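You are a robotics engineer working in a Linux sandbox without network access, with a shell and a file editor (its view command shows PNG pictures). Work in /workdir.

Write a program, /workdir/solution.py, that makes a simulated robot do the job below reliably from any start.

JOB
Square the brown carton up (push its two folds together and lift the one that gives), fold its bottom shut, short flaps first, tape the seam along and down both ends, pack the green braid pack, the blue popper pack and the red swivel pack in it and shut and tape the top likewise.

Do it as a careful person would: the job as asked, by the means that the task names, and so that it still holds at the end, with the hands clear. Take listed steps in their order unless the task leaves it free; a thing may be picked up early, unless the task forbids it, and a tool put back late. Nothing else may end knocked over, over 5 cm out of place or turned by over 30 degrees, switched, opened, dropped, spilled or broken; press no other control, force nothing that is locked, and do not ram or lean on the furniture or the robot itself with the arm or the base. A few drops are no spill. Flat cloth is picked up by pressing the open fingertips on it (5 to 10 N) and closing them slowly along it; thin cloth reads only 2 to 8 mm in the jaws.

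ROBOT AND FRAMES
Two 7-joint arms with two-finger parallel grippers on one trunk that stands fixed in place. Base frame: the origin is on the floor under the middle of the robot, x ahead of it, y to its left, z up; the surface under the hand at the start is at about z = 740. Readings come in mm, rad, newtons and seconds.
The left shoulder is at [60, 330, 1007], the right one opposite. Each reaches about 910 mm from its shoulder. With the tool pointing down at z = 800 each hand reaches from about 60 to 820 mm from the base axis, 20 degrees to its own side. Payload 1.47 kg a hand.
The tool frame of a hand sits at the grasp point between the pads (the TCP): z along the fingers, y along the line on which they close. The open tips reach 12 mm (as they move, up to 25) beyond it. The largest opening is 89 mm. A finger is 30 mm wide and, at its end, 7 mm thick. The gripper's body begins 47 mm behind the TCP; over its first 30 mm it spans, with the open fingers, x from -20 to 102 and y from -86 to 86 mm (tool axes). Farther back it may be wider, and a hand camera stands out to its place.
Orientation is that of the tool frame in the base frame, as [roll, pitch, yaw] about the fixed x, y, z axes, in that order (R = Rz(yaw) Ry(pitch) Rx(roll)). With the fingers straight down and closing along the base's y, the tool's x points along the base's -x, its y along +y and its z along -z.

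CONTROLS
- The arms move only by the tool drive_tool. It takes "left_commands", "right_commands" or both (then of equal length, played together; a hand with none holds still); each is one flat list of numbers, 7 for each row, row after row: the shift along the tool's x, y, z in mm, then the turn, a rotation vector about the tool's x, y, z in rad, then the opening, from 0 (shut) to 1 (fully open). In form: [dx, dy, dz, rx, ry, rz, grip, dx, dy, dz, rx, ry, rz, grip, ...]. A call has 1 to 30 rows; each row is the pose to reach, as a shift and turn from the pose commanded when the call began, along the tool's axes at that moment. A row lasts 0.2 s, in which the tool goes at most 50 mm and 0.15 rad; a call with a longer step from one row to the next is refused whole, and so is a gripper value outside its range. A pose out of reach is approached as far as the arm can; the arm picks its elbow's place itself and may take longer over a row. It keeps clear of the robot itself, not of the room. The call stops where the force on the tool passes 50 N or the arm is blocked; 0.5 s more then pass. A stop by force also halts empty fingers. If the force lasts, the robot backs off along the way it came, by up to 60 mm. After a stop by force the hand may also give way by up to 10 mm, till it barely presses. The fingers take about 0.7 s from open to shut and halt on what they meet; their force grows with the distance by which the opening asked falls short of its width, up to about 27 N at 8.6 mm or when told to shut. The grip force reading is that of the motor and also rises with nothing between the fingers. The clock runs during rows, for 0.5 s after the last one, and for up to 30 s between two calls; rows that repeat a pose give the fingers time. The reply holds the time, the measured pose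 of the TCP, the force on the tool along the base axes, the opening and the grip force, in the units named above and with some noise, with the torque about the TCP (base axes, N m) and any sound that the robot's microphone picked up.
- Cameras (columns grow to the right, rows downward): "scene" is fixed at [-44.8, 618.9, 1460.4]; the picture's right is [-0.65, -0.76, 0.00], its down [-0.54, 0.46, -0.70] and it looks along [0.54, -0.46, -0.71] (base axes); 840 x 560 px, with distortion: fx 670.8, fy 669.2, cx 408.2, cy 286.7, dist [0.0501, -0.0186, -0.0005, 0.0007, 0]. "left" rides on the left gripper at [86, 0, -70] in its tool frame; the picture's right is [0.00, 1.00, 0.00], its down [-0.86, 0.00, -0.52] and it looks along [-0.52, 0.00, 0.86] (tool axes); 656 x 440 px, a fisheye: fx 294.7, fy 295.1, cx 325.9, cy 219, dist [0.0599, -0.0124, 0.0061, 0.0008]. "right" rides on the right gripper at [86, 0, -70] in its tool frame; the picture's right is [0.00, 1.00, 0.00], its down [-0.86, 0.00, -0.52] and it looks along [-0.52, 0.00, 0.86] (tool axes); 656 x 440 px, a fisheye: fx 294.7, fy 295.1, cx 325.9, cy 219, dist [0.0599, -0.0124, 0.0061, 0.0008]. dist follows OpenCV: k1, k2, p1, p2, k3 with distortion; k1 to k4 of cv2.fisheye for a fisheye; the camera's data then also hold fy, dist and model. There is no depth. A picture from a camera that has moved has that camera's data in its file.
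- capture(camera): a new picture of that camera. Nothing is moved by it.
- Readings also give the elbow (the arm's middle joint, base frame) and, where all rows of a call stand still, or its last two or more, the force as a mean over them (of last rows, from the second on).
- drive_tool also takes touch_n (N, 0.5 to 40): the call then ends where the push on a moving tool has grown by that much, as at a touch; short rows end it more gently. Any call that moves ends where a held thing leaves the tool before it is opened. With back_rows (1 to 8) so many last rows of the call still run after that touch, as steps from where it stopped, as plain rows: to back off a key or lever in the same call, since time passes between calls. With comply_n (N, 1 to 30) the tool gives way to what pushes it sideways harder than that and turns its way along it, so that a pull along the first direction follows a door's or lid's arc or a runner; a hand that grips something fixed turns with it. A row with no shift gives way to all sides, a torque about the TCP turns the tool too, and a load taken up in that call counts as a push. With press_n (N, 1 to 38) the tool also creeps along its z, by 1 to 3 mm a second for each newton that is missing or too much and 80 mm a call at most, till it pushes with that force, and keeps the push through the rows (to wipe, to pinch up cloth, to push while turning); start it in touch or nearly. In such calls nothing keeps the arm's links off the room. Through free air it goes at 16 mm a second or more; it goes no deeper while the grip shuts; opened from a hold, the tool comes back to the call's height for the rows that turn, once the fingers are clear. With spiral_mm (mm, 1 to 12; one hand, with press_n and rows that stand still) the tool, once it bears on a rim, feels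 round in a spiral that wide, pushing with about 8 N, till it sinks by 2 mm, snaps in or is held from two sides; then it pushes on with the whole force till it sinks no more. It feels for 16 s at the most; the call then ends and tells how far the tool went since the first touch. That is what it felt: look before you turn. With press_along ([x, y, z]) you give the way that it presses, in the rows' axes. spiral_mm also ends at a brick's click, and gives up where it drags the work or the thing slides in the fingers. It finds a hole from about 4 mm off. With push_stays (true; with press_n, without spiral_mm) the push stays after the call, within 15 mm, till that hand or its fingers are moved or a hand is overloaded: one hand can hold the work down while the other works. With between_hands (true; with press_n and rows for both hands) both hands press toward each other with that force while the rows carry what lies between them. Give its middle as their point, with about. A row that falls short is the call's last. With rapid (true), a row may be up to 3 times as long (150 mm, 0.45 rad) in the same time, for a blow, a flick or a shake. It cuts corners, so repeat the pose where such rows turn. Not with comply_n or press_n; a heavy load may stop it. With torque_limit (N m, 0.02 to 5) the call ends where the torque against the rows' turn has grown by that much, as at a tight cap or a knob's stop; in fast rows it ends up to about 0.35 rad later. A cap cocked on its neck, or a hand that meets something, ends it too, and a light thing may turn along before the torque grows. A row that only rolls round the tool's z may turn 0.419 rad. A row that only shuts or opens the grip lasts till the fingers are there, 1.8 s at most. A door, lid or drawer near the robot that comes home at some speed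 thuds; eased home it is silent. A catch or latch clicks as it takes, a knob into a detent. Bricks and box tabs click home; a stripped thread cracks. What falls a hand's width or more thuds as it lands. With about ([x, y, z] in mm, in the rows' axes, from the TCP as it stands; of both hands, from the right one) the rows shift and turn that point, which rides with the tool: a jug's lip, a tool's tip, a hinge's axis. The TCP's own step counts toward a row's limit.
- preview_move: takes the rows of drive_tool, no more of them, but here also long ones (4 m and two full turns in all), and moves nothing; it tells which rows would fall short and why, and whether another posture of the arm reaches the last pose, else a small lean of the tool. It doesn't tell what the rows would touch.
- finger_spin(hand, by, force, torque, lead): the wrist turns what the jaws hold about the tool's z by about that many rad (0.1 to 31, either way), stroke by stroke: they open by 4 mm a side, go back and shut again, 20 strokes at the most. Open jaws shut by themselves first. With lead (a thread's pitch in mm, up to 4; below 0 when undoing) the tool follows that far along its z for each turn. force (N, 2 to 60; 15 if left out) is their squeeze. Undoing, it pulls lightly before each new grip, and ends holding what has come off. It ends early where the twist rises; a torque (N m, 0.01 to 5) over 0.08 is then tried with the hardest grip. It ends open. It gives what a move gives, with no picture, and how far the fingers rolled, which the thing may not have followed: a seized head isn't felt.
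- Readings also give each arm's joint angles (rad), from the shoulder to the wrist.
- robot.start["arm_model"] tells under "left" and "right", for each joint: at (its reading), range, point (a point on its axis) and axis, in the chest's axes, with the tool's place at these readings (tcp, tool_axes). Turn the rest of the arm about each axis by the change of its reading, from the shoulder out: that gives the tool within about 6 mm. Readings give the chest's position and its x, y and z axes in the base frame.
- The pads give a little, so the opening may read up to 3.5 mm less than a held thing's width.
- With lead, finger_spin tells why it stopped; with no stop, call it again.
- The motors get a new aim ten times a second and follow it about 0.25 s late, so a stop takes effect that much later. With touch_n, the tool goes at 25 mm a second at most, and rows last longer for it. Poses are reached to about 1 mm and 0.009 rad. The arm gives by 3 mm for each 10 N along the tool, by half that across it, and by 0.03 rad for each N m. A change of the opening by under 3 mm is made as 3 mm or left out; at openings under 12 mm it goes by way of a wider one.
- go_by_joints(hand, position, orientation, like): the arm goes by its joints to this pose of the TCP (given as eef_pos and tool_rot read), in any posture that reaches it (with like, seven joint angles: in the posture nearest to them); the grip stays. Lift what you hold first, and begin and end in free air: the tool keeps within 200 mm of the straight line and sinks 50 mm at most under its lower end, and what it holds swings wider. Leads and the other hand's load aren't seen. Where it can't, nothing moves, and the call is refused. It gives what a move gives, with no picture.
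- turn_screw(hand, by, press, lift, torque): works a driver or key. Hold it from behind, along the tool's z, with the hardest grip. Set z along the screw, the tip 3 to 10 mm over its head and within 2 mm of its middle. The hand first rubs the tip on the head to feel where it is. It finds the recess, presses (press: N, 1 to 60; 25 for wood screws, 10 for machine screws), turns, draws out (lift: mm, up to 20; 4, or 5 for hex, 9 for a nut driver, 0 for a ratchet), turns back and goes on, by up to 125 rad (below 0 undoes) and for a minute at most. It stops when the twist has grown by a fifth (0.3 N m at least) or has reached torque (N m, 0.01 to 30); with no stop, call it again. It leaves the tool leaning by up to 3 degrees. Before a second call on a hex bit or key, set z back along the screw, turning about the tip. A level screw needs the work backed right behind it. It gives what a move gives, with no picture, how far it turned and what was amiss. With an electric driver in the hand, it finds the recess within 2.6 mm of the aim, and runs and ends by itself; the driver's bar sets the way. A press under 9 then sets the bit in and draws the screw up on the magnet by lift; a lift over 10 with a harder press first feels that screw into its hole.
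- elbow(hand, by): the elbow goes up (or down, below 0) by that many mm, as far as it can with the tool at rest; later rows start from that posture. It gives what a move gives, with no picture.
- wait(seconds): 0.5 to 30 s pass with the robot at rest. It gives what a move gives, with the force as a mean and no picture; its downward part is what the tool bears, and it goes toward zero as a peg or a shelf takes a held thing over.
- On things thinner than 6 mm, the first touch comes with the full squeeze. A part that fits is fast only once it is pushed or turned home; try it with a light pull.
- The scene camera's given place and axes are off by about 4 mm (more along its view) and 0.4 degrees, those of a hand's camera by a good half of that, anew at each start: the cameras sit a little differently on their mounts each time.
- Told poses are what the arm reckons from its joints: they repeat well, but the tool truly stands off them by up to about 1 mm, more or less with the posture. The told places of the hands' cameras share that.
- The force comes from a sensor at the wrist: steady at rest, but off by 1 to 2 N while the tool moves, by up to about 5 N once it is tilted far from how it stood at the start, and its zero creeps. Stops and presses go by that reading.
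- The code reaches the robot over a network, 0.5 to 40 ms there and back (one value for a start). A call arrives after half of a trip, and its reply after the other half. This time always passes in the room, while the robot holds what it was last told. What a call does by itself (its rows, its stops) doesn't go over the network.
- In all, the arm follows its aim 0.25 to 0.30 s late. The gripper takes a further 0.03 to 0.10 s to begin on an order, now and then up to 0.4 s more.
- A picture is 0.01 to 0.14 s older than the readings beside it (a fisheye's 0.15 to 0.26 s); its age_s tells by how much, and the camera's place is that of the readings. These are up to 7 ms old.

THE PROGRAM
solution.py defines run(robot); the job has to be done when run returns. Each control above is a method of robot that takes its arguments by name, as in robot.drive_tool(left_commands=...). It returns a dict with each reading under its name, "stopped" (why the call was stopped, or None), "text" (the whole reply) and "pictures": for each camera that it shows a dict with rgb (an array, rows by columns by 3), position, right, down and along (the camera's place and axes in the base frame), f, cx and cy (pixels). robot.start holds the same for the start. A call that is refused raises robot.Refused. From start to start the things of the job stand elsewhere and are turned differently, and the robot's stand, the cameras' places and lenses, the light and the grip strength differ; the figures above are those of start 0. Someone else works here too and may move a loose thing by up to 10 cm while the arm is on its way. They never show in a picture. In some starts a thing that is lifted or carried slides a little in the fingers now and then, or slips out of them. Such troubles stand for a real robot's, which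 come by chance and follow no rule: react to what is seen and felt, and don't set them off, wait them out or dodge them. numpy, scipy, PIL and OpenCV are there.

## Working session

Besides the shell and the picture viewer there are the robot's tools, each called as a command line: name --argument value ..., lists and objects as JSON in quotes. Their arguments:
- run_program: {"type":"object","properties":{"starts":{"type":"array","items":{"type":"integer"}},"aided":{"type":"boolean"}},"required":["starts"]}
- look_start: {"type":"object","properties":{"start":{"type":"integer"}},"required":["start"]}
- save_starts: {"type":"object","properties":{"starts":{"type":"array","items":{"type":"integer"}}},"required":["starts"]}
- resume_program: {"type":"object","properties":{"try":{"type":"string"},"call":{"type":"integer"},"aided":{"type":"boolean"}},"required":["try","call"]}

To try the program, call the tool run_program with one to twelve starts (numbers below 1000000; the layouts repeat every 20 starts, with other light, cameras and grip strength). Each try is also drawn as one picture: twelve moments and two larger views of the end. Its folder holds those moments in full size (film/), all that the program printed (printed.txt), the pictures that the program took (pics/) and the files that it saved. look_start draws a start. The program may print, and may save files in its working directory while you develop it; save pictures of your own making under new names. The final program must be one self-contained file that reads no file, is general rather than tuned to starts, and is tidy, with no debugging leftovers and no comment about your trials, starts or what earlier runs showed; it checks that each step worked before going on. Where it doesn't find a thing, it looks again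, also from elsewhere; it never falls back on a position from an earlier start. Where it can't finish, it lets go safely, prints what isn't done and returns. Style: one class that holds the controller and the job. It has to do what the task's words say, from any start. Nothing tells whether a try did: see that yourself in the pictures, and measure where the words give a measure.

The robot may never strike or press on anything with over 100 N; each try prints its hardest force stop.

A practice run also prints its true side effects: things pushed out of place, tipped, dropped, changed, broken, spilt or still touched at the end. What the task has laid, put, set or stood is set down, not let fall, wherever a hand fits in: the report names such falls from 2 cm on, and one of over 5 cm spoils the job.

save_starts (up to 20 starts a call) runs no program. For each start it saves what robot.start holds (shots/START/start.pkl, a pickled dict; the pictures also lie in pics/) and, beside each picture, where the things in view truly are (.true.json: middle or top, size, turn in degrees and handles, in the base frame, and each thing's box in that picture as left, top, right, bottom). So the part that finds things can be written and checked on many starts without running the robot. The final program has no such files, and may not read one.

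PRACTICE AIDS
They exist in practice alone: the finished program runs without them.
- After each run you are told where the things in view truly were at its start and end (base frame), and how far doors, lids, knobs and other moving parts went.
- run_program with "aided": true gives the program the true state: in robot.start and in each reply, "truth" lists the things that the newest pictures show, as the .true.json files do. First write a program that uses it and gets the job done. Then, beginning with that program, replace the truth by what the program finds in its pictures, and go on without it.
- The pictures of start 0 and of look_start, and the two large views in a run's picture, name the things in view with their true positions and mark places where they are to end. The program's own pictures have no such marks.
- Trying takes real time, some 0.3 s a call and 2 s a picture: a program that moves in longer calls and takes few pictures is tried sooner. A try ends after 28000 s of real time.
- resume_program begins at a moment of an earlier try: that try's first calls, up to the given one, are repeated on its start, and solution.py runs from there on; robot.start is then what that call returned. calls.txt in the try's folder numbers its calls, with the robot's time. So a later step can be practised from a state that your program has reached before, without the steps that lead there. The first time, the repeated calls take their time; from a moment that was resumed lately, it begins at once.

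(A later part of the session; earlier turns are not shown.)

run_program --starts '[39,40,41,42,43,44,45,46,47,48]' --aided false

```text
start 39: the program ran to its end; ended at 1252 s after 731 calls; force stops 0; side effects: none; picture: runs/056_start39/film.png
truly, at the start (base frame, mm): green braid pack middle [626.0, -134.0, 769.0], turned -58.0 degrees; brown carton inside top [438.0, 270.0, 828.0], turned -77.0 degrees; blue popper pack middle [549.0, -181.0, 770.0], turned -58.0 degrees; red swivel pack middle [473.0, -229.0, 767.0], turned -58.0 degrees; brown carton left top flap middle [561.0, 335.0, 749.0], turned to 0.0 degrees (shut 90.0, open 0.0); brown carton front top flap middle [573.0, 302.0, 742.0], turned to 0.0 degrees (shut 90.0, open 0.0); brown carton left wall middle [474.0, 315.0, 749.0], turned to 2.0 degrees (shut 90.0, open 0.0); brown carton right bottom flap middle [441.0, 60.0, 745.0], turned to -0.0 degrees (shut 90.0, open 0.0); order board middle [549.0, -181.0, 747.0], turned -58.0 degrees; brown carton back bottom flap middle [429.0, 94.0, 752.0], turned to 0.0 degrees (shut 90.0, open 0.0); brown carton right wall middle [528.0, 80.0, 745.0], turned to 2.0 degrees (shut 90.0, open 0.0); brown carton left bottom flap middle [386.0, 294.0, 749.0], turned to 0.0 degrees (shut 90.0, open 0.0); brown carton back top flap middle [612.0, 136.0, 752.0], turned to 0.0 degrees (shut 90.0, open 0.0); carton leaflet middle [819.0, 251.0, 873.0], turned -86.0 degrees; brown carton front bottom flap middle [390.0, 259.0, 742.0], turned to 0.0 degrees (shut 90.0, open 0.0); brown carton back wall middle [520.0, 115.0, 752.0], turned to 178.0 degrees (shut 90.0, open 0.0)
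truly, at the end (base frame, mm): brown carton middle [527.0, 91.0, 792.0], turned -120.0 degrees; brown carton right top flap middle [411.0, 65.0, 839.0], turned to 90.0 degrees (shut 90.0, open 0.0); brown carton left top flap middle [490.0, 202.0, 839.0], turned to 90.0 degrees (shut 90.0, open 0.0); brown carton right wall middle [390.0, 28.0, 792.0], turned to 89.2 degrees (shut 90.0, open 0.0); brown carton back top flap middle [412.0, 154.0, 843.0], turned to 90.2 degrees (shut 90.0, open 0.0); brown carton left wall middle [511.0, 239.0, 792.0], turned to 89.2 degrees (shut 90.0, open 0.0); brown carton back wall middle [375.0, 176.0, 792.0], turned to 90.8 degrees (shut 90.0, open 0.0); brown carton front top flap middle [489.0, 113.0, 843.0], turned to 90.3 degrees (shut 90.0, open 0.0); red tape gun middle [517.0, 579.0, 769.0], turned -5.0 degrees; order board middle [549.0, -181.0, 747.0], turned -58.0 degrees
truly, parts that move: brown carton left top flap turns from 90 (shut) to 0 (open) degrees: 0 at the start, 0 to 123 on the way, 90 at the end; brown carton front top flap turns from 90 (shut) to 0 (open) degrees: 0 at the start, -1.4 to 90.3 on the way, 90.3 at the end; brown carton left wall turns from 90 (shut) to 0 (open) degrees: 2 at the start, 2 to 134.9 on the way, 89.2 at the end; brown carton right bottom flap turns from 90 (shut) to 0 (open) degrees: -0 at the start, -0 to 122.4 on the way, 89.7 at the end; brown carton back bottom flap turns from 90 (shut) to 0 (open) degrees: 0 at the start, 0 to 90.3 on the way, 90 at the end; brown carton right wall turns from 90 (shut) to 0 (open) degrees: 2 at the start, 2 to 134.9 on the way, 89.2 at the end; brown carton left bottom flap turns from 90 (shut) to 0 (open) degrees: 0 at the start, 0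 to 122.2 on the way, 89.7 at the end; brown carton back top flap turns from 90 (shut) to 0 (open) degrees: 0 at the start, -2.5 to 90.3 on the way, 90.2 at the end
The carton is packed and taped.

start 40: the program ran to its end; ended at 1243 s after 734 calls; force stops 0; side effects: none; picture: runs/056_start40/film.png
truly, at the start (base frame, mm): brown carton middle [486.0, 350.0, 742.0], turned -105.0 degrees; green braid pack middle [538.0, -26.0, 769.0], turned -14.0 degrees; brown carton inside top [443.0, 362.0, 828.0], turned -105.0 degrees; blue popper pack middle [516.0, -113.0, 770.0], turned -14.0 degrees; red swivel pack middle [494.0, -200.0, 767.0], turned -14.0 degrees; order board middle [516.0, -113.0, 747.0], turned -14.0 degrees; brown carton right top flap middle [518.0, 128.0, 745.0], turned to -0.0 degrees (shut 90.0, open 0.0); brown carton left wall middle [495.0, 384.0, 749.0], turned to 2.0 degrees (shut 90.0, open 0.0); brown carton right wall middle [432.0, 152.0, 745.0], turned to 2.0 degrees (shut 90.0, open 0.0); brown carton left bottom flap middle [408.0, 407.0, 749.0], turned to 0.0 degrees (shut 90.0, open 0.0); brown carton back top flap middle [532.0, 161.0, 752.0], turned to 0.0 degrees (shut 90.0, open 0.0); brown carton front bottom flap middle [395.0, 375.0, 742.0], turned to 0.0 degrees (shut 90.0, open 0.0); brown carton back wall middle [441.0, 186.0, 752.0], turned to 178.0 degrees (shut 90.0, open 0.0); brown carton left top flap middle [582.0, 360.0, 749.0], turned to 0.0 degrees (shut 90.0, open 0.0); brown carton front top flap middle [576.0, 325.0, 742.0], turned to 0.0 degrees (shut 90.0, open 0.0); brown carton right bottom flap middle [345.0, 176.0, 745.0], turned to -0.0 degrees (shut 90.0,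 open 0.0)
truly, at the end (base frame, mm): brown carton middle [528.0, 169.0, 792.0], turned -120.0 degrees; brown carton right top flap middle [414.0, 145.0, 839.0], turned to 90.0 degrees (shut 90.0, open 0.0); brown carton left top flap middle [493.0, 281.0, 839.0], turned to 90.0 degrees (shut 90.0, open 0.0); brown carton right wall middle [392.0, 107.0, 792.0], turned to 89.9 degrees (shut 90.0, open 0.0); brown carton back top flap middle [415.0, 235.0, 843.0], turned to 90.2 degrees (shut 90.0, open 0.0); brown carton left wall middle [514.0, 318.0, 792.0], turned to 89.9 degrees (shut 90.0, open 0.0); brown carton front top flap middle [491.0, 191.0, 843.0], turned to 90.3 degrees (shut 90.0, open 0.0); brown carton back wall middle [378.0, 256.0, 792.0], turned to 90.1 degrees (shut 90.0, open 0.0); red tape gun middle [500.0, 602.0, 769.0], turned 16.0 degrees; brown carton back bottom flap middle [415.0, 235.0, 742.0], turned to 90.0 degrees (shut 90.0, open 0.0); order board middle [516.0, -113.0, 747.0], turned -14.0 degrees; carton leaflet middle [757.0, 181.0, 873.0], turned -89.0 degrees
truly, parts that move: brown carton right top flap turns from 90 (shut) to 0 (open) degrees: -0 at the start, -0 to 122.2 on the way, 90 at the end; brown carton left wall turns from 90 (shut) to 0 (open) degrees: 2 at the start, 2 to 135 on the way, 89.9 at the end; brown carton right wall turns from 90 (shut) to 0 (open) degrees: 2 at the start, 2 to 91.7 on the way, 89.9 at the end; brown carton left bottom flap turns from 90 (shut) to 0 (open) degrees: 0 at the start, 0 to 122.2 on the way, 89.7 at the end; brown carton back top flap turns from 90 (shut) to 0 (open) degrees: 0 at the start, -2.1 to 90.3 on the way, 90.2 at the end; brown carton front bottom flap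 turns from 90 (shut) to 0 (open) degrees: 0 at the start, -3.4 to 90.3 on the way, 90 at the end; brown carton back wall turns from 90 (shut) to 0 (open) degrees: 178 at the start, 45 to 178 on the way, 90.1 at the end; brown carton left top flap turns from 90 (shut) to 0 (open) degrees: 0 at the start, 0 to 124.2 on the way, 90 at the end
The carton is packed and taped.

start 41: the program ran to its end; ended at 1233 s after 740 calls; force stops 0; side effects: none; picture: runs/056_start41/film.png
truly, at the start (base frame, mm): green braid pack middle [507.0, -228.0, 769.0], turned 54.0 degrees; brown carton inside top [452.0, 186.0, 828.0], turned -96.0 degrees; blue popper pack middle [580.0, -280.0, 770.0], turned 54.0 degrees; red swivel pack middle [653.0, -332.0, 767.0], turned 54.0 degrees; order board middle [580.0, -280.0, 747.0], turned 54.0 degrees; brown carton left wall middle [500.0, 217.0, 749.0], turned to 2.0 degrees (shut 90.0, open 0.0); brown carton left bottom flap middle [411.0, 226.0, 749.0], turned to 0.0 degrees (shut 90.0, open 0.0); brown carton left top flap middle [589.0, 207.0, 749.0], turned to 0.0 degrees (shut 90.0, open 0.0); brown carton front bottom flap middle [403.0, 192.0, 742.0], turned to 0.0 degrees (shut 90.0, open 0.0); brown carton front top flap middle [590.0, 172.0, 742.0], turned to 0.0 degrees (shut 90.0, open 0.0); brown carton back wall middle [478.0, 13.0, 752.0], turned to 178.0 degrees (shut 90.0, open 0.0); brown carton back bottom flap middle [385.0, 23.0, 752.0], turned to 0.0 degrees (shut 90.0, open 0.0); brown carton back top flap middle [572.0, 3.0, 752.0], turned to 0.0 degrees (shut 90.0, open 0.0); brown carton right wall middle [475.0, -22.0, 745.0], turned to 2.0 degrees (shut 90.0, open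 0.0); brown carton right bottom flap middle [385.0, -13.0, 745.0], turned to -0.0 degrees (shut 90.0, open 0.0); brown carton right top flap middle [564.0, -32.0, 745.0], turned to -0.0 degrees (shut 90.0, open 0.0)
truly, at the end (base frame, mm): brown carton middle [527.0, 57.0, 792.0], turned -120.0 degrees; brown carton right top flap middle [413.0, 33.0, 839.0], turned to 90.0 degrees (shut 90.0, open 0.0); brown carton left top flap middle [492.0, 169.0, 839.0], turned to 90.0 degrees (shut 90.0, open 0.0); brown carton right wall middle [391.0, -4.0, 792.0], turned to 89.9 degrees (shut 90.0, open 0.0); brown carton back top flap middle [415.0, 123.0, 843.0], turned to 90.2 degrees (shut 90.0, open 0.0); brown carton left wall middle [514.0, 206.0, 792.0], turned to 89.9 degrees (shut 90.0, open 0.0); brown carton front top flap middle [490.0, 79.0, 843.0], turned to 90.3 degrees (shut 90.0, open 0.0); brown carton back wall middle [377.0, 145.0, 792.0], turned to 90.1 degrees (shut 90.0, open 0.0); red tape gun middle [559.0, 458.0, 769.0], turned -8.0 degrees; order board middle [580.0, -280.0, 747.0], turned 54.0 degrees; carton leaflet middle [792.0, 112.0, 873.0], turned -82.0 degrees
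truly, parts that move: brown carton left wall turns from 90 (shut) to 0 (open) degrees: 2 at the start, 2 to 134.7 on the way, 89.9 at the end; brown carton left bottom flap turns from 90 (shut) to 0 (open) degrees: 0 at the start, 0 to 122.6 on the way, 89.7 at the end; brown carton left top flap turns from 90 (shut) to 0 (open) degrees: 0 at the start, 0 to 122.8 on the way, 90 at the end; brown carton front bottom flap turns from 90 (shut) to 0 (open) degrees: 0 at the start, -2.8 to 90.3 on the way, 90 at the end; brown carton front top flap turns from 90 (shut) to 0 (open) degrees: 0 at the start, -1.5 to 90.3 on the way, 90.3 at the end; brown carton back wall turns from 90 (shut) to 0 (open) degrees: 178 at the start, 45.3 to 178 on the way, 90.1 at the end; brown carton back bottom flap turns from 90 (shut) to 0 (open) degrees: 0 at the start, 0 to 90.3 on the way, 90 at the end; brown carton back top flap turns from 90 (shut) to 0 (open) degrees: 0 at the start, -1.2 to 90.3 on the way, 90.2 at the end
The carton is packed and taped.

start 42: the program ran to its end; ended at 1259 s after 741 calls; force stops 0; side effects: none; picture: runs/056_start42/film.png
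truly, at the start (base frame, mm): brown carton middle [483.0, 243.0, 742.0], turned -89.0 degrees; green braid pack middle [544.0, -275.0, 769.0], turned -130.0 degrees; brown carton inside top [438.0, 242.0, 828.0], turned -89.0 degrees; blue popper pack middle [476.0, -217.0, 770.0], turned -130.0 degrees; red swivel pack middle [407.0, -158.0, 767.0], turned -130.0 degrees; order board middle [476.0, -217.0, 747.0], turned -130.0 degrees; brown carton right wall middle [488.0, 38.0, 745.0], turned to 2.0 degrees (shut 90.0, open 0.0); brown carton back wall middle [487.0, 73.0, 752.0], turned to 178.0 degrees (shut 90.0, open 0.0); brown carton right bottom flap middle [398.0, 36.0, 745.0], turned to -0.0 degrees (shut 90.0, open 0.0); brown carton back top flap middle [581.0, 76.0, 752.0], turned to 0.0 degrees (shut 90.0, open 0.0); brown carton back bottom flap middle [393.0, 71.0, 752.0], turned to 0.0 degrees (shut 90.0, open 0.0); brown carton left bottom flap middle [392.0, 276.0, 749.0], turned to 0.0 degrees (shut 90.0, open 0.0); brown carton front bottom flap middle [389.0, 241.0, 742.0], turned to 0.0 degrees (shut 90.0, open 0.0); brown carton left wall middle [482.0, 278.0, 749.0], turned to 2.0 degrees (shut 90.0, open 0.0); brown carton left top flap middle [572.0, 280.0, 749.0], turned to 0.0 degrees (shut 90.0, open 0.0); brown carton front top flap middle [577.0, 245.0, 742.0], turned to 0.0 degrees (shut 90.0, open 0.0)
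truly, at the end (base frame, mm): brown carton middle [526.0, 64.0, 792.0], turned -120.0 degrees; red tape gun middle [494.0, 528.0, 769.0], turned 2.0 degrees; brown carton right top flap middle [411.0, 39.0, 839.0], turned to 90.0 degrees (shut 90.0, open 0.0); brown carton right wall middle [389.0, 2.0, 792.0], turned to 89.8 degrees (shut 90.0, open 0.0); brown carton back top flap middle [412.0, 129.0, 843.0], turned to 90.2 degrees (shut 90.0, open 0.0); brown carton front top flap middle [488.0, 86.0, 843.0], turned to 90.3 degrees (shut 90.0, open 0.0); brown carton back wall middle [375.0, 151.0, 792.0], turned to 90.2 degrees (shut 90.0, open 0.0); brown carton left top flap middle [490.0, 176.0, 839.0], turned to 90.0 degrees (shut 90.0, open 0.0); brown carton left wall middle [511.0, 213.0, 792.0], turned to 89.8 degrees (shut 90.0, open 0.0); order board middle [476.0, -217.0, 747.0], turned -130.0 degrees
truly, parts that move: brown carton right wall turns from 90 (shut) to 0 (open) degrees: 2 at the start, 2 to 91.7 on the way, 89.8 at the end; brown carton back wall turns from 90 (shut) to 0 (open) degrees: 178 at the start, 45.2 to 178 on the way, 90.2 at the end; brown carton right bottom flap turns from 90 (shut) to 0 (open) degrees: -0 at the start, -0 to 123.2 on the way, 89.7 at the end; brown carton back top flap turns from 90 (shut) to 0 (open) degrees: 0 at the start, -2.1 to 90.3 on the way, 90.2 at the end; brown carton back bottom flap turns from 90 (shut) to 0 (open) degrees: 0 at the start, 0 to 90.3 on the way, 90 at the end; brown carton left bottom flap turns from 90 (shut) to 0 (open) degrees: 0 at the start, 0 to 122.4 on the way, 89.7 at the end; brown carton front bottom flap turns from 90 (shut) to 0 (open) degrees: 0 at the start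, -2.6 to 90.3 on the way, 90 at the end; brown carton left wall turns from 90 (shut) to 0 (open) degrees: 2 at the start, 2 to 134.8 on the way, 89.8 at the end
The carton is packed and taped.

start 43: the program ran to its end; ended at 1286 s after 763 calls; force stops 0; side effects: none; picture: runs/056_start43/film.png
truly, at the start (base frame, mm): brown carton middle [447.0, 178.0, 742.0], turned -91.0 degrees; green braid pack middle [384.0, -213.0, 769.0], turned 87.0 degrees; brown carton inside top [403.0, 179.0, 828.0], turned -91.0 degrees; blue popper pack middle [473.0, -218.0, 770.0], turned 87.0 degrees; red swivel pack middle [563.0, -223.0, 767.0], turned 87.0 degrees; order board middle [473.0, -218.0, 747.0], turned 87.0 degrees; brown carton left wall middle [448.0, 213.0, 749.0], turned to 2.0 degrees (shut 90.0, open 0.0); brown carton left bottom flap middle [358.0, 215.0, 749.0], turned to 0.0 degrees (shut 90.0, open 0.0); brown carton right bottom flap middle [352.0, -25.0, 745.0], turned to -0.0 degrees (shut 90.0, open 0.0); brown carton back wall middle [443.0, 8.0, 752.0], turned to 178.0 degrees (shut 90.0, open 0.0); brown carton left top flap middle [538.0, 210.0, 749.0], turned to 0.0 degrees (shut 90.0, open 0.0); brown carton front bottom flap middle [354.0, 180.0, 742.0], turned to 0.0 degrees (shut 90.0, open 0.0); brown carton back bottom flap middle [349.0, 10.0, 752.0], turned to 0.0 degrees (shut 90.0, open 0.0); red tape gun middle [442.0, 426.0, 769.0], turned 8.0 degrees; brown carton back top flap middle [537.0, 5.0, 752.0], turned to 0.0 degrees (shut 90.0, open 0.0); brown carton front top flap middle [541.0, 175.0, 742.0], turned to 0.0 degrees (shut 90.0, open 0.0)
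truly, at the end (base frame, mm): brown carton middle [514.0, 57.0, 792.0], turned -120.0 degrees; red tape gun middle [442.0, 424.0, 769.0], turned 8.0 degrees; brown carton right top flap middle [399.0, 33.0, 839.0], turned to 90.0 degrees (shut 90.0, open 0.0); brown carton right wall middle [377.0, -4.0, 792.0], turned to 89.8 degrees (shut 90.0, open 0.0); brown carton left wall middle [500.0, 206.0, 792.0], turned to 89.8 degrees (shut 90.0, open 0.0); brown carton left top flap middle [478.0, 169.0, 839.0], turned to 90.0 degrees (shut 90.0, open 0.0); brown carton back top flap middle [401.0, 123.0, 843.0], turned to 90.2 degrees (shut 90.0, open 0.0); brown carton front top flap middle [477.0, 79.0, 843.0], turned to 90.3 degrees (shut 90.0, open 0.0); brown carton back wall middle [364.0, 144.0, 792.0], turned to 90.2 degrees (shut 90.0, open 0.0); order board middle [473.0, -218.0, 747.0], turned 87.0 degrees; carton leaflet middle [688.0, 109.0, 873.0], turned -88.0 degrees
truly, parts that move: brown carton left wall turns from 90 (shut) to 0 (open) degrees: 2 at the start, 2 to 134.4 on the way, 89.8 at the end; brown carton left bottom flap turns from 90 (shut) to 0 (open) degrees: 0 at the start, 0 to 123.3 on the way, 89.7 at the end; brown carton right bottom flap turns from 90 (shut) to 0 (open) degrees: -0 at the start, -0 to 121.7 on the way, 89.7 at the end; brown carton back wall turns from 90 (shut) to 0 (open) degrees: 178 at the start, 45.6 to 178 on the way, 90.2 at the end; brown carton left top flap turns from 90 (shut) to 0 (open) degrees: 0 at the start, 0 to 122 on the way, 90 at the end; brown carton front bottom flap turns from 90 (shut) to 0 (open) degrees: 0 at the start, -2.7 to 90.3 on the way, 90 at the end; brown carton back bottom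 flap turns from 90 (shut) to 0 (open) degrees: 0 at the start, 0 to 90.3 on the way, 90 at the end; brown carton back top flap turns from 90 (shut) to 0 (open) degrees: 0 at the start, -1.7 to 90.3 on the way, 90.2 at the end
The carton is packed and taped.

start 44: the program ran to its end; ended at 1304 s after 773 calls; force stops 0; side effects: none; picture: runs/056_start44/film.png
truly, at the start (base frame, mm): brown carton middle [499.0, 154.0, 742.0], turned -84.0 degrees; green braid pack middle [557.0, -231.0, 769.0], turned -52.0 degrees; brown carton inside top [455.0, 149.0, 828.0], turned -84.0 degrees; blue popper pack middle [486.0, -286.0, 770.0], turned -52.0 degrees; red swivel pack middle [416.0, -342.0, 767.0], turned -52.0 degrees; order board middle [486.0, -287.0, 747.0], turned -52.0 degrees; brown carton left bottom flap middle [406.0, 179.0, 749.0], turned to 0.0 degrees (shut 90.0, open 0.0); brown carton left wall middle [496.0, 189.0, 749.0], turned to 2.0 degrees (shut 90.0, open 0.0); brown carton front bottom flap middle [406.0, 144.0, 742.0], turned to 0.0 degrees (shut 90.0, open 0.0); brown carton right wall middle [521.0, -50.0, 745.0], turned to 2.0 degrees (shut 90.0, open 0.0); brown carton left top flap middle [585.0, 198.0, 749.0], turned to 0.0 degrees (shut 90.0, open 0.0); brown carton right bottom flap middle [432.0, -60.0, 745.0], turned to -0.0 degrees (shut 90.0, open 0.0); brown carton right top flap middle [611.0, -40.0, 745.0], turned to -0.0 degrees (shut 90.0, open 0.0); brown carton back wall middle [518.0, -15.0, 752.0], turned to 178.0 degrees (shut 90.0, open 0.0); brown carton front top flap middle [593.0, 164.0, 742.0], turned to 0.0 degrees (shut 90.0, open 0.0); brown carton back bottom flap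 middle [424.0, -25.0, 752.0], turned to 0.0 degrees (shut 90.0, open 0.0)
truly, at the end (base frame, mm): brown carton middle [524.0, 49.0, 792.0], turned -120.0 degrees; red tape gun middle [491.0, 451.0, 769.0], turned 12.0 degrees; brown carton right top flap middle [409.0, 24.0, 839.0], turned to 90.0 degrees (shut 90.0, open 0.0); brown carton right wall middle [388.0, -13.0, 792.0], turned to 89.9 degrees (shut 90.0, open 0.0); brown carton back top flap middle [411.0, 114.0, 843.0], turned to 90.2 degrees (shut 90.0, open 0.0); brown carton left wall middle [510.0, 198.0, 792.0], turned to 89.9 degrees (shut 90.0, open 0.0); brown carton front top flap middle [487.0, 70.0, 843.0], turned to 90.3 degrees (shut 90.0, open 0.0); brown carton left top flap middle [488.0, 160.0, 839.0], turned to 90.0 degrees (shut 90.0, open 0.0); brown carton back wall middle [374.0, 136.0, 792.0], turned to 90.1 degrees (shut 90.0, open 0.0); order board middle [486.0, -287.0, 747.0], turned -52.0 degrees; carton leaflet middle [760.0, 130.0, 873.0], turned -89.0 degrees
truly, parts that move: brown carton left bottom flap turns from 90 (shut) to 0 (open) degrees: 0 at the start, 0 to 124 on the way, 89.7 at the end; brown carton left wall turns from 90 (shut) to 0 (open) degrees: 2 at the start, 2 to 134.9 on the way, 89.9 at the end; brown carton front bottom flap turns from 90 (shut) to 0 (open) degrees: 0 at the start, -3.4 to 90.3 on the way, 90 at the end; brown carton right wall turns from 90 (shut) to 0 (open) degrees: 2 at the start, 2 to 91.4 on the way, 89.9 at the end; brown carton left top flap turns from 90 (shut) to 0 (open) degrees: 0 at the start, 0 to 122.5 on the way, 90 at the end; brown carton right bottom flap turns from 90 (shut) to 0 (open) degrees: -0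 at the start, -0 to 122.1 on the way, 89.7 at the end; brown carton right top flap turns from 90 (shut) to 0 (open) degrees: -0 at the start, -0 to 123.1 on the way, 90 at the end; brown carton back wall turns from 90 (shut) to 0 (open) degrees: 178 at the start, 45.1 to 178 on the way, 90.1 at the end
The carton is packed and taped.

start 45: the program ran to its end; ended at 1260 s after 767 calls; force stops 0; side effects: none; picture: runs/056_start45/film.png
truly, at the start (base frame, mm): brown carton middle [492.0, 158.0, 742.0], turned -91.0 degrees; green braid pack middle [623.0, -430.0, 769.0], turned -157.0 degrees; brown carton inside top [447.0, 159.0, 828.0], turned -91.0 degrees; blue popper pack middle [588.0, -348.0, 770.0], turned -157.0 degrees; red swivel pack middle [553.0, -265.0, 767.0], turned -157.0 degrees; brown carton front bottom flap middle [398.0, 160.0, 742.0], turned to 0.0 degrees (shut 90.0, open 0.0); brown carton left wall middle [493.0, 193.0, 749.0], turned to 2.0 degrees (shut 90.0, open 0.0); brown carton left bottom flap middle [403.0, 195.0, 749.0], turned to 0.0 degrees (shut 90.0, open 0.0); brown carton back wall middle [488.0, -12.0, 752.0], turned to 178.0 degrees (shut 90.0, open 0.0); brown carton back bottom flap middle [394.0, -10.0, 752.0], turned to 0.0 degrees (shut 90.0, open 0.0); brown carton front top flap middle [586.0, 156.0, 742.0], turned to 0.0 degrees (shut 90.0, open 0.0); brown carton left top flap middle [582.0, 191.0, 749.0], turned to 0.0 degrees (shut 90.0, open 0.0); brown carton right bottom flap middle [397.0, -45.0, 745.0], turned to -0.0 degrees (shut 90.0, open 0.0); brown carton back top flap middle [582.0, -14.0, 752.0], turned to 0.0 degrees (shut 90.0, open 0.0); red tape gun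 middle [518.0, 403.0, 769.0], turned 4.0 degrees; order board middle [588.0, -348.0, 747.0], turned -157.0 degrees
truly, at the end (base frame, mm): brown carton middle [526.0, 52.0, 792.0], turned -120.0 degrees; red tape gun middle [519.0, 402.0, 769.0], turned 4.0 degrees; brown carton right top flap middle [411.0, 27.0, 839.0], turned to 90.0 degrees (shut 90.0, open 0.0); brown carton left wall middle [512.0, 200.0, 792.0], turned to 89.5 degrees (shut 90.0, open 0.0); brown carton right wall middle [389.0, -11.0, 792.0], turned to 89.5 degrees (shut 90.0, open 0.0); brown carton left top flap middle [490.0, 163.0, 839.0], turned to 90.0 degrees (shut 90.0, open 0.0); brown carton back top flap middle [412.0, 116.0, 843.0], turned to 90.2 degrees (shut 90.0, open 0.0); brown carton front top flap middle [489.0, 73.0, 843.0], turned to 90.3 degrees (shut 90.0, open 0.0); brown carton back wall middle [375.0, 138.0, 792.0], turned to 90.5 degrees (shut 90.0, open 0.0); brown carton back bottom flap middle [412.0, 116.0, 742.0], turned to 90.0 degrees (shut 90.0, open 0.0)
truly, parts that move: brown carton front bottom flap turns from 90 (shut) to 0 (open) degrees: 0 at the start, -2.8 to 90.3 on the way, 90 at the end; brown carton left wall turns from 90 (shut) to 0 (open) degrees: 2 at the start, 2 to 134.6 on the way, 89.5 at the end; brown carton left bottom flap turns from 90 (shut) to 0 (open) degrees: 0 at the start, 0 to 122.8 on the way, 89.7 at the end; brown carton back wall turns from 90 (shut) to 0 (open) degrees: 178 at the start, 45.4 to 178 on the way, 90.5 at the end; brown carton back bottom flap turns from 90 (shut) to 0 (open) degrees: 0 at the start, 0 to 90.3 on the way, 90 at the end; brown carton front top flap turns from 90 (shut) to 0 (open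) degrees: 0 at the start, -1.5 to 90.3 on the way, 90.3 at the end; brown carton left top flap turns from 90 (shut) to 0 (open) degrees: 0 at the start, 0 to 121.2 on the way, 90 at the end; brown carton right bottom flap turns from 90 (shut) to 0 (open) degrees: -0 at the start, -0 to 122.5 on the way, 89.7 at the end
The carton is packed and taped.

start 46: the program ran to its end; ended at 1427 s after 880 calls; force stops 0; side effects: none; picture: runs/056_start46/film.png
truly, at the start (base frame, mm): green braid pack middle [473.0, -303.0, 769.0], turned -174.0 degrees; brown carton inside top [399.0, 243.0, 828.0], turned -86.0 degrees; blue popper pack middle [464.0, -214.0, 770.0], turned -174.0 degrees; red swivel pack middle [455.0, -124.0, 767.0], turned -174.0 degrees; brown carton left wall middle [442.0, 280.0, 749.0], turned to 2.0 degrees (shut 90.0, open 0.0); brown carton left top flap middle [531.0, 286.0, 749.0], turned to 0.0 degrees (shut 90.0, open 0.0); brown carton front top flap middle [537.0, 251.0, 742.0], turned to 0.0 degrees (shut 90.0, open 0.0); brown carton left bottom flap middle [352.0, 275.0, 749.0], turned to 0.0 degrees (shut 90.0, open 0.0); brown carton front bottom flap middle [350.0, 240.0, 742.0], turned to 0.0 degrees (shut 90.0, open 0.0); order board middle [464.0, -214.0, 747.0], turned -174.0 degrees; brown carton back wall middle [454.0, 76.0, 752.0], turned to 178.0 degrees (shut 90.0, open 0.0); brown carton back bottom flap middle [360.0, 70.0, 752.0], turned to 0.0 degrees (shut 90.0, open 0.0); brown carton back top flap middle [548.0, 82.0, 752.0], turned to 0.0 degrees (shut 90.0, open 0.0); carton leaflet middle [729.0, 168.0, 873.0], turned -93.0 degrees; red tape gun middle [471.0, 547.0,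 769.0], turned 3.0 degrees
truly, at the end (base frame, mm): brown carton middle [517.0, 61.0, 792.0], turned -120.0 degrees; red tape gun middle [471.0, 545.0, 769.0], turned 3.0 degrees; brown carton right top flap middle [403.0, 36.0, 839.0], turned to 90.0 degrees (shut 90.0, open 0.0); brown carton right wall middle [381.0, -2.0, 792.0], turned to 89.8 degrees (shut 90.0, open 0.0); brown carton back top flap middle [404.0, 125.0, 843.0], turned to 90.2 degrees (shut 90.0, open 0.0); brown carton front top flap middle [480.0, 82.0, 843.0], turned to 90.3 degrees (shut 90.0, open 0.0); brown carton back wall middle [367.0, 147.0, 792.0], turned to 90.2 degrees (shut 90.0, open 0.0); brown carton left top flap middle [481.0, 172.0, 839.0], turned to 90.0 degrees (shut 90.0, open 0.0); order board middle [464.0, -214.0, 747.0], turned -174.0 degrees; brown carton left wall middle [503.0, 209.0, 792.0], turned to 89.8 degrees (shut 90.0, open 0.0)
truly, parts that move: brown carton left wall turns from 90 (shut) to 0 (open) degrees: 2 at the start, 2 to 135 on the way, 89.8 at the end; brown carton left top flap turns from 90 (shut) to 0 (open) degrees: 0 at the start, 0 to 122.6 on the way, 90 at the end; brown carton front top flap turns from 90 (shut) to 0 (open) degrees: 0 at the start, -1.4 to 90.3 on the way, 90.3 at the end; brown carton left bottom flap turns from 90 (shut) to 0 (open) degrees: 0 at the start, 0 to 122.9 on the way, 89.7 at the end; brown carton front bottom flap turns from 90 (shut) to 0 (open) degrees: 0 at the start, -2.5 to 90.3 on the way, 90 at the end; brown carton back wall turns from 90 (shut) to 0 (open) degrees: 178 at the start, 45 to 178 on the way, 90.2 at the end; brown carton back bottom flap turns from 90 (shut) to 0 (open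) degrees: 0 at the start, 0 to 90.3 on the way, 90 at the end; brown carton back top flap turns from 90 (shut) to 0 (open) degrees: 0 at the start, -2.1 to 90.3 on the way, 90.2 at the end
The carton is packed and taped.

start 47: the program ran to its end; ended at 1262 s after 764 calls; force stops 0; side effects: none; picture: runs/056_start47/film.png
truly, at the start (base frame, mm): brown carton middle [431.0, 239.0, 742.0], turned -91.0 degrees; green braid pack middle [631.0, -211.0, 769.0], turned -106.0 degrees; brown carton inside top [387.0, 239.0, 828.0], turned -91.0 degrees; blue popper pack middle [545.0, -187.0, 770.0], turned -106.0 degrees; red swivel pack middle [458.0, -162.0, 767.0], turned -106.0 degrees; order board middle [545.0, -187.0, 747.0], turned -106.0 degrees; brown carton right wall middle [428.0, 34.0, 745.0], turned to 2.0 degrees (shut 90.0, open 0.0); brown carton right top flap middle [518.0, 33.0, 745.0], turned to -0.0 degrees (shut 90.0, open 0.0); brown carton back wall middle [429.0, 69.0, 752.0], turned to 178.0 degrees (shut 90.0, open 0.0); brown carton right bottom flap middle [338.0, 35.0, 745.0], turned to -0.0 degrees (shut 90.0, open 0.0); brown carton back top flap middle [523.0, 68.0, 752.0], turned to 0.0 degrees (shut 90.0, open 0.0); brown carton back bottom flap middle [335.0, 70.0, 752.0], turned to 0.0 degrees (shut 90.0, open 0.0); brown carton left wall middle [432.0, 274.0, 749.0], turned to 2.0 degrees (shut 90.0, open 0.0); brown carton left bottom flap middle [342.0, 275.0, 749.0], turned to 0.0 degrees (shut 90.0, open 0.0); brown carton front bottom flap middle [337.0, 240.0, 742.0], turned to 0.0 degrees (shut 90.0, open 0.0); brown carton left top flap middle [522.0, 273.0, 749.0], turned to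 0.0 degrees (shut 90.0, open 0.0)
truly, at the end (base frame, mm): brown carton middle [497.0, 59.0, 792.0], turned -120.0 degrees; red tape gun middle [464.0, 525.0, 769.0], turned 16.0 degrees; brown carton right top flap middle [382.0, 34.0, 839.0], turned to 90.0 degrees (shut 90.0, open 0.0); brown carton right wall middle [361.0, -3.0, 792.0], turned to 89.9 degrees (shut 90.0, open 0.0); brown carton back top flap middle [384.0, 124.0, 843.0], turned to 90.2 degrees (shut 90.0, open 0.0); brown carton front top flap middle [460.0, 80.0, 843.0], turned to 90.3 degrees (shut 90.0, open 0.0); brown carton back wall middle [347.0, 146.0, 792.0], turned to 90.1 degrees (shut 90.0, open 0.0); brown carton left wall middle [483.0, 208.0, 792.0], turned to 89.9 degrees (shut 90.0, open 0.0); brown carton left top flap middle [461.0, 170.0, 839.0], turned to 90.0 degrees (shut 90.0, open 0.0); brown carton back bottom flap middle [384.0, 124.0, 742.0], turned to 90.0 degrees (shut 90.0, open 0.0); order board middle [545.0, -187.0, 747.0], turned -106.0 degrees; carton leaflet middle [762.0, 218.0, 873.0], turned -93.0 degrees
truly, parts that move: brown carton right wall turns from 90 (shut) to 0 (open) degrees: 2 at the start, 2 to 90.3 on the way, 89.9 at the end; brown carton right top flap turns from 90 (shut) to 0 (open) degrees: -0 at the start, -0 to 120.9 on the way, 90 at the end; brown carton back wall turns from 90 (shut) to 0 (open) degrees: 178 at the start, 45.5 to 178 on the way, 90.1 at the end; brown carton right bottom flap turns from 90 (shut) to 0 (open) degrees: -0 at the start, -0 to 123.5 on the way, 89.7 at the end; brown carton back top flap turns from 90 (shut) to 0 (open) degrees: 0 at the start, -1.7 to 90.3 on the way, 90.2 at the end; brown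 carton back bottom flap turns from 90 (shut) to 0 (open) degrees: 0 at the start, 0 to 90.3 on the way, 90 at the end; brown carton left wall turns from 90 (shut) to 0 (open) degrees: 2 at the start, 2 to 134.5 on the way, 89.9 at the end; brown carton left bottom flap turns from 90 (shut) to 0 (open) degrees: 0 at the start, 0 to 123.4 on the way, 89.7 at the end
The carton is packed and taped.

start 48: the program ran to its end; ended at 1252 s after 722 calls; force stops 0; side effects: none; picture: runs/056_start48/film.png
truly, at the start (base frame, mm): brown carton middle [465.0, 285.0, 742.0], turned -90.0 degrees; green braid pack middle [418.0, -270.0, 769.0], turned 148.0 degrees; brown carton inside top [420.0, 285.0, 828.0], turned -90.0 degrees; blue popper pack middle [466.0, -194.0, 770.0], turned 148.0 degrees; red swivel pack middle [514.0, -118.0, 767.0], turned 148.0 degrees; brown carton left wall middle [465.0, 320.0, 749.0], turned to 2.0 degrees (shut 90.0, open 0.0); brown carton left bottom flap middle [375.0, 320.0, 749.0], turned to 0.0 degrees (shut 90.0, open 0.0); brown carton front bottom flap middle [371.0, 285.0, 742.0], turned to 0.0 degrees (shut 90.0, open 0.0); brown carton left top flap middle [555.0, 320.0, 749.0], turned to 0.0 degrees (shut 90.0, open 0.0); brown carton front top flap middle [559.0, 285.0, 742.0], turned to 0.0 degrees (shut 90.0, open 0.0); red tape gun middle [475.0, 550.0, 769.0], turned 10.0 degrees; brown carton back bottom flap middle [371.0, 115.0, 752.0], turned to 0.0 degrees (shut 90.0, open 0.0); brown carton back wall middle [465.0, 115.0, 752.0], turned to 178.0 degrees (shut 90.0, open 0.0); order board middle [466.0, -194.0, 747.0], turned 148.0 degrees; brown carton back top flap middle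 [559.0, 115.0, 752.0], turned to 0.0 degrees (shut 90.0, open 0.0); carton leaflet middle [755.0, 200.0, 873.0], turned -90.0 degrees
truly, at the end (base frame, mm): brown carton middle [528.0, 97.0, 792.0], turned -120.0 degrees; red tape gun middle [476.0, 547.0, 769.0], turned 10.0 degrees; brown carton right top flap middle [412.0, 71.0, 839.0], turned to 90.0 degrees (shut 90.0, open 0.0); brown carton right wall middle [390.0, 34.0, 792.0], turned to 88.8 degrees (shut 90.0, open 0.0); brown carton back top flap middle [413.0, 160.0, 843.0], turned to 90.2 degrees (shut 90.0, open 0.0); brown carton front top flap middle [490.0, 118.0, 843.0], turned to 90.3 degrees (shut 90.0, open 0.0); brown carton back wall middle [376.0, 181.0, 792.0], turned to 91.2 degrees (shut 90.0, open 0.0); brown carton left wall middle [513.0, 244.0, 792.0], turned to 88.8 degrees (shut 90.0, open 0.0); brown carton left top flap middle [492.0, 207.0, 839.0], turned to 90.0 degrees (shut 90.0, open 0.0); order board middle [466.0, -194.0, 747.0], turned 148.0 degrees
truly, parts that move: brown carton left wall turns from 90 (shut) to 0 (open) degrees: 2 at the start, 2 to 134.5 on the way, 88.8 at the end; brown carton left bottom flap turns from 90 (shut) to 0 (open) degrees: 0 at the start, 0 to 124.5 on the way, 89.7 at the end; brown carton front bottom flap turns from 90 (shut) to 0 (open) degrees: 0 at the start, -3 to 90.3 on the way, 90 at the end; brown carton left top flap turns from 90 (shut) to 0 (open) degrees: 0 at the start, 0 to 123.3 on the way, 90 at the end; brown carton front top flap turns from 90 (shut) to 0 (open) degrees: 0 at the start, -1.5 to 90.3 on the way, 90.3 at the end; brown carton back bottom flap turns from 90 (shut) to 0 (open) degrees: 0 at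 the start, -0.5 to 90.3 on the way, 90 at the end; brown carton back wall turns from 90 (shut) to 0 (open) degrees: 178 at the start, 45.5 to 178 on the way, 91.2 at the end; brown carton back top flap turns from 90 (shut) to 0 (open) degrees: 0 at the start, -1.6 to 90.3 on the way, 90.2 at the end
The carton is packed and taped.
```

```bash
cd /workdir; ls runs/056_start39 runs/056_start39/film; ls runs/056_start39/pics | wc -l; for s in 39 40 41 42 43 44 45 46 47 48; do echo "$s: $(cat runs/056_start$s/printed.txt | head -5)"; done; md5sum solution.py; tail -3 runs/056_start39/calls.txt | cut -c1-200
```

```text
runs/056_start39:
calls.txt
film
film.png
pics
printed.txt
solution.py

runs/056_start39/film:
00_0s.png
01_34s.png
02_98s.png
03_143s.png
04_201s.png
05_289s.png
06_446s.png
07_615s.png
08_757s.png
09_887s.png
10_1095s.png
11_1252s.png
212
39: The carton is packed and taped.
40: The carton is packed and taped.
41: The carton is packed and taped.
42: The carton is packed and taped.
43: The carton is packed and taped.
44: The carton is packed and taped.
45: The carton is packed and taped.
46: The carton is packed and taped.
47: The carton is packed and taped.
48: The carton is packed and taped.
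1ee8f47559cd3f051273d56c14b0d9e4  solution.py
729 1250.6 s drive_tool
730 1251.0 s capture
731 1251.5 s capture
```

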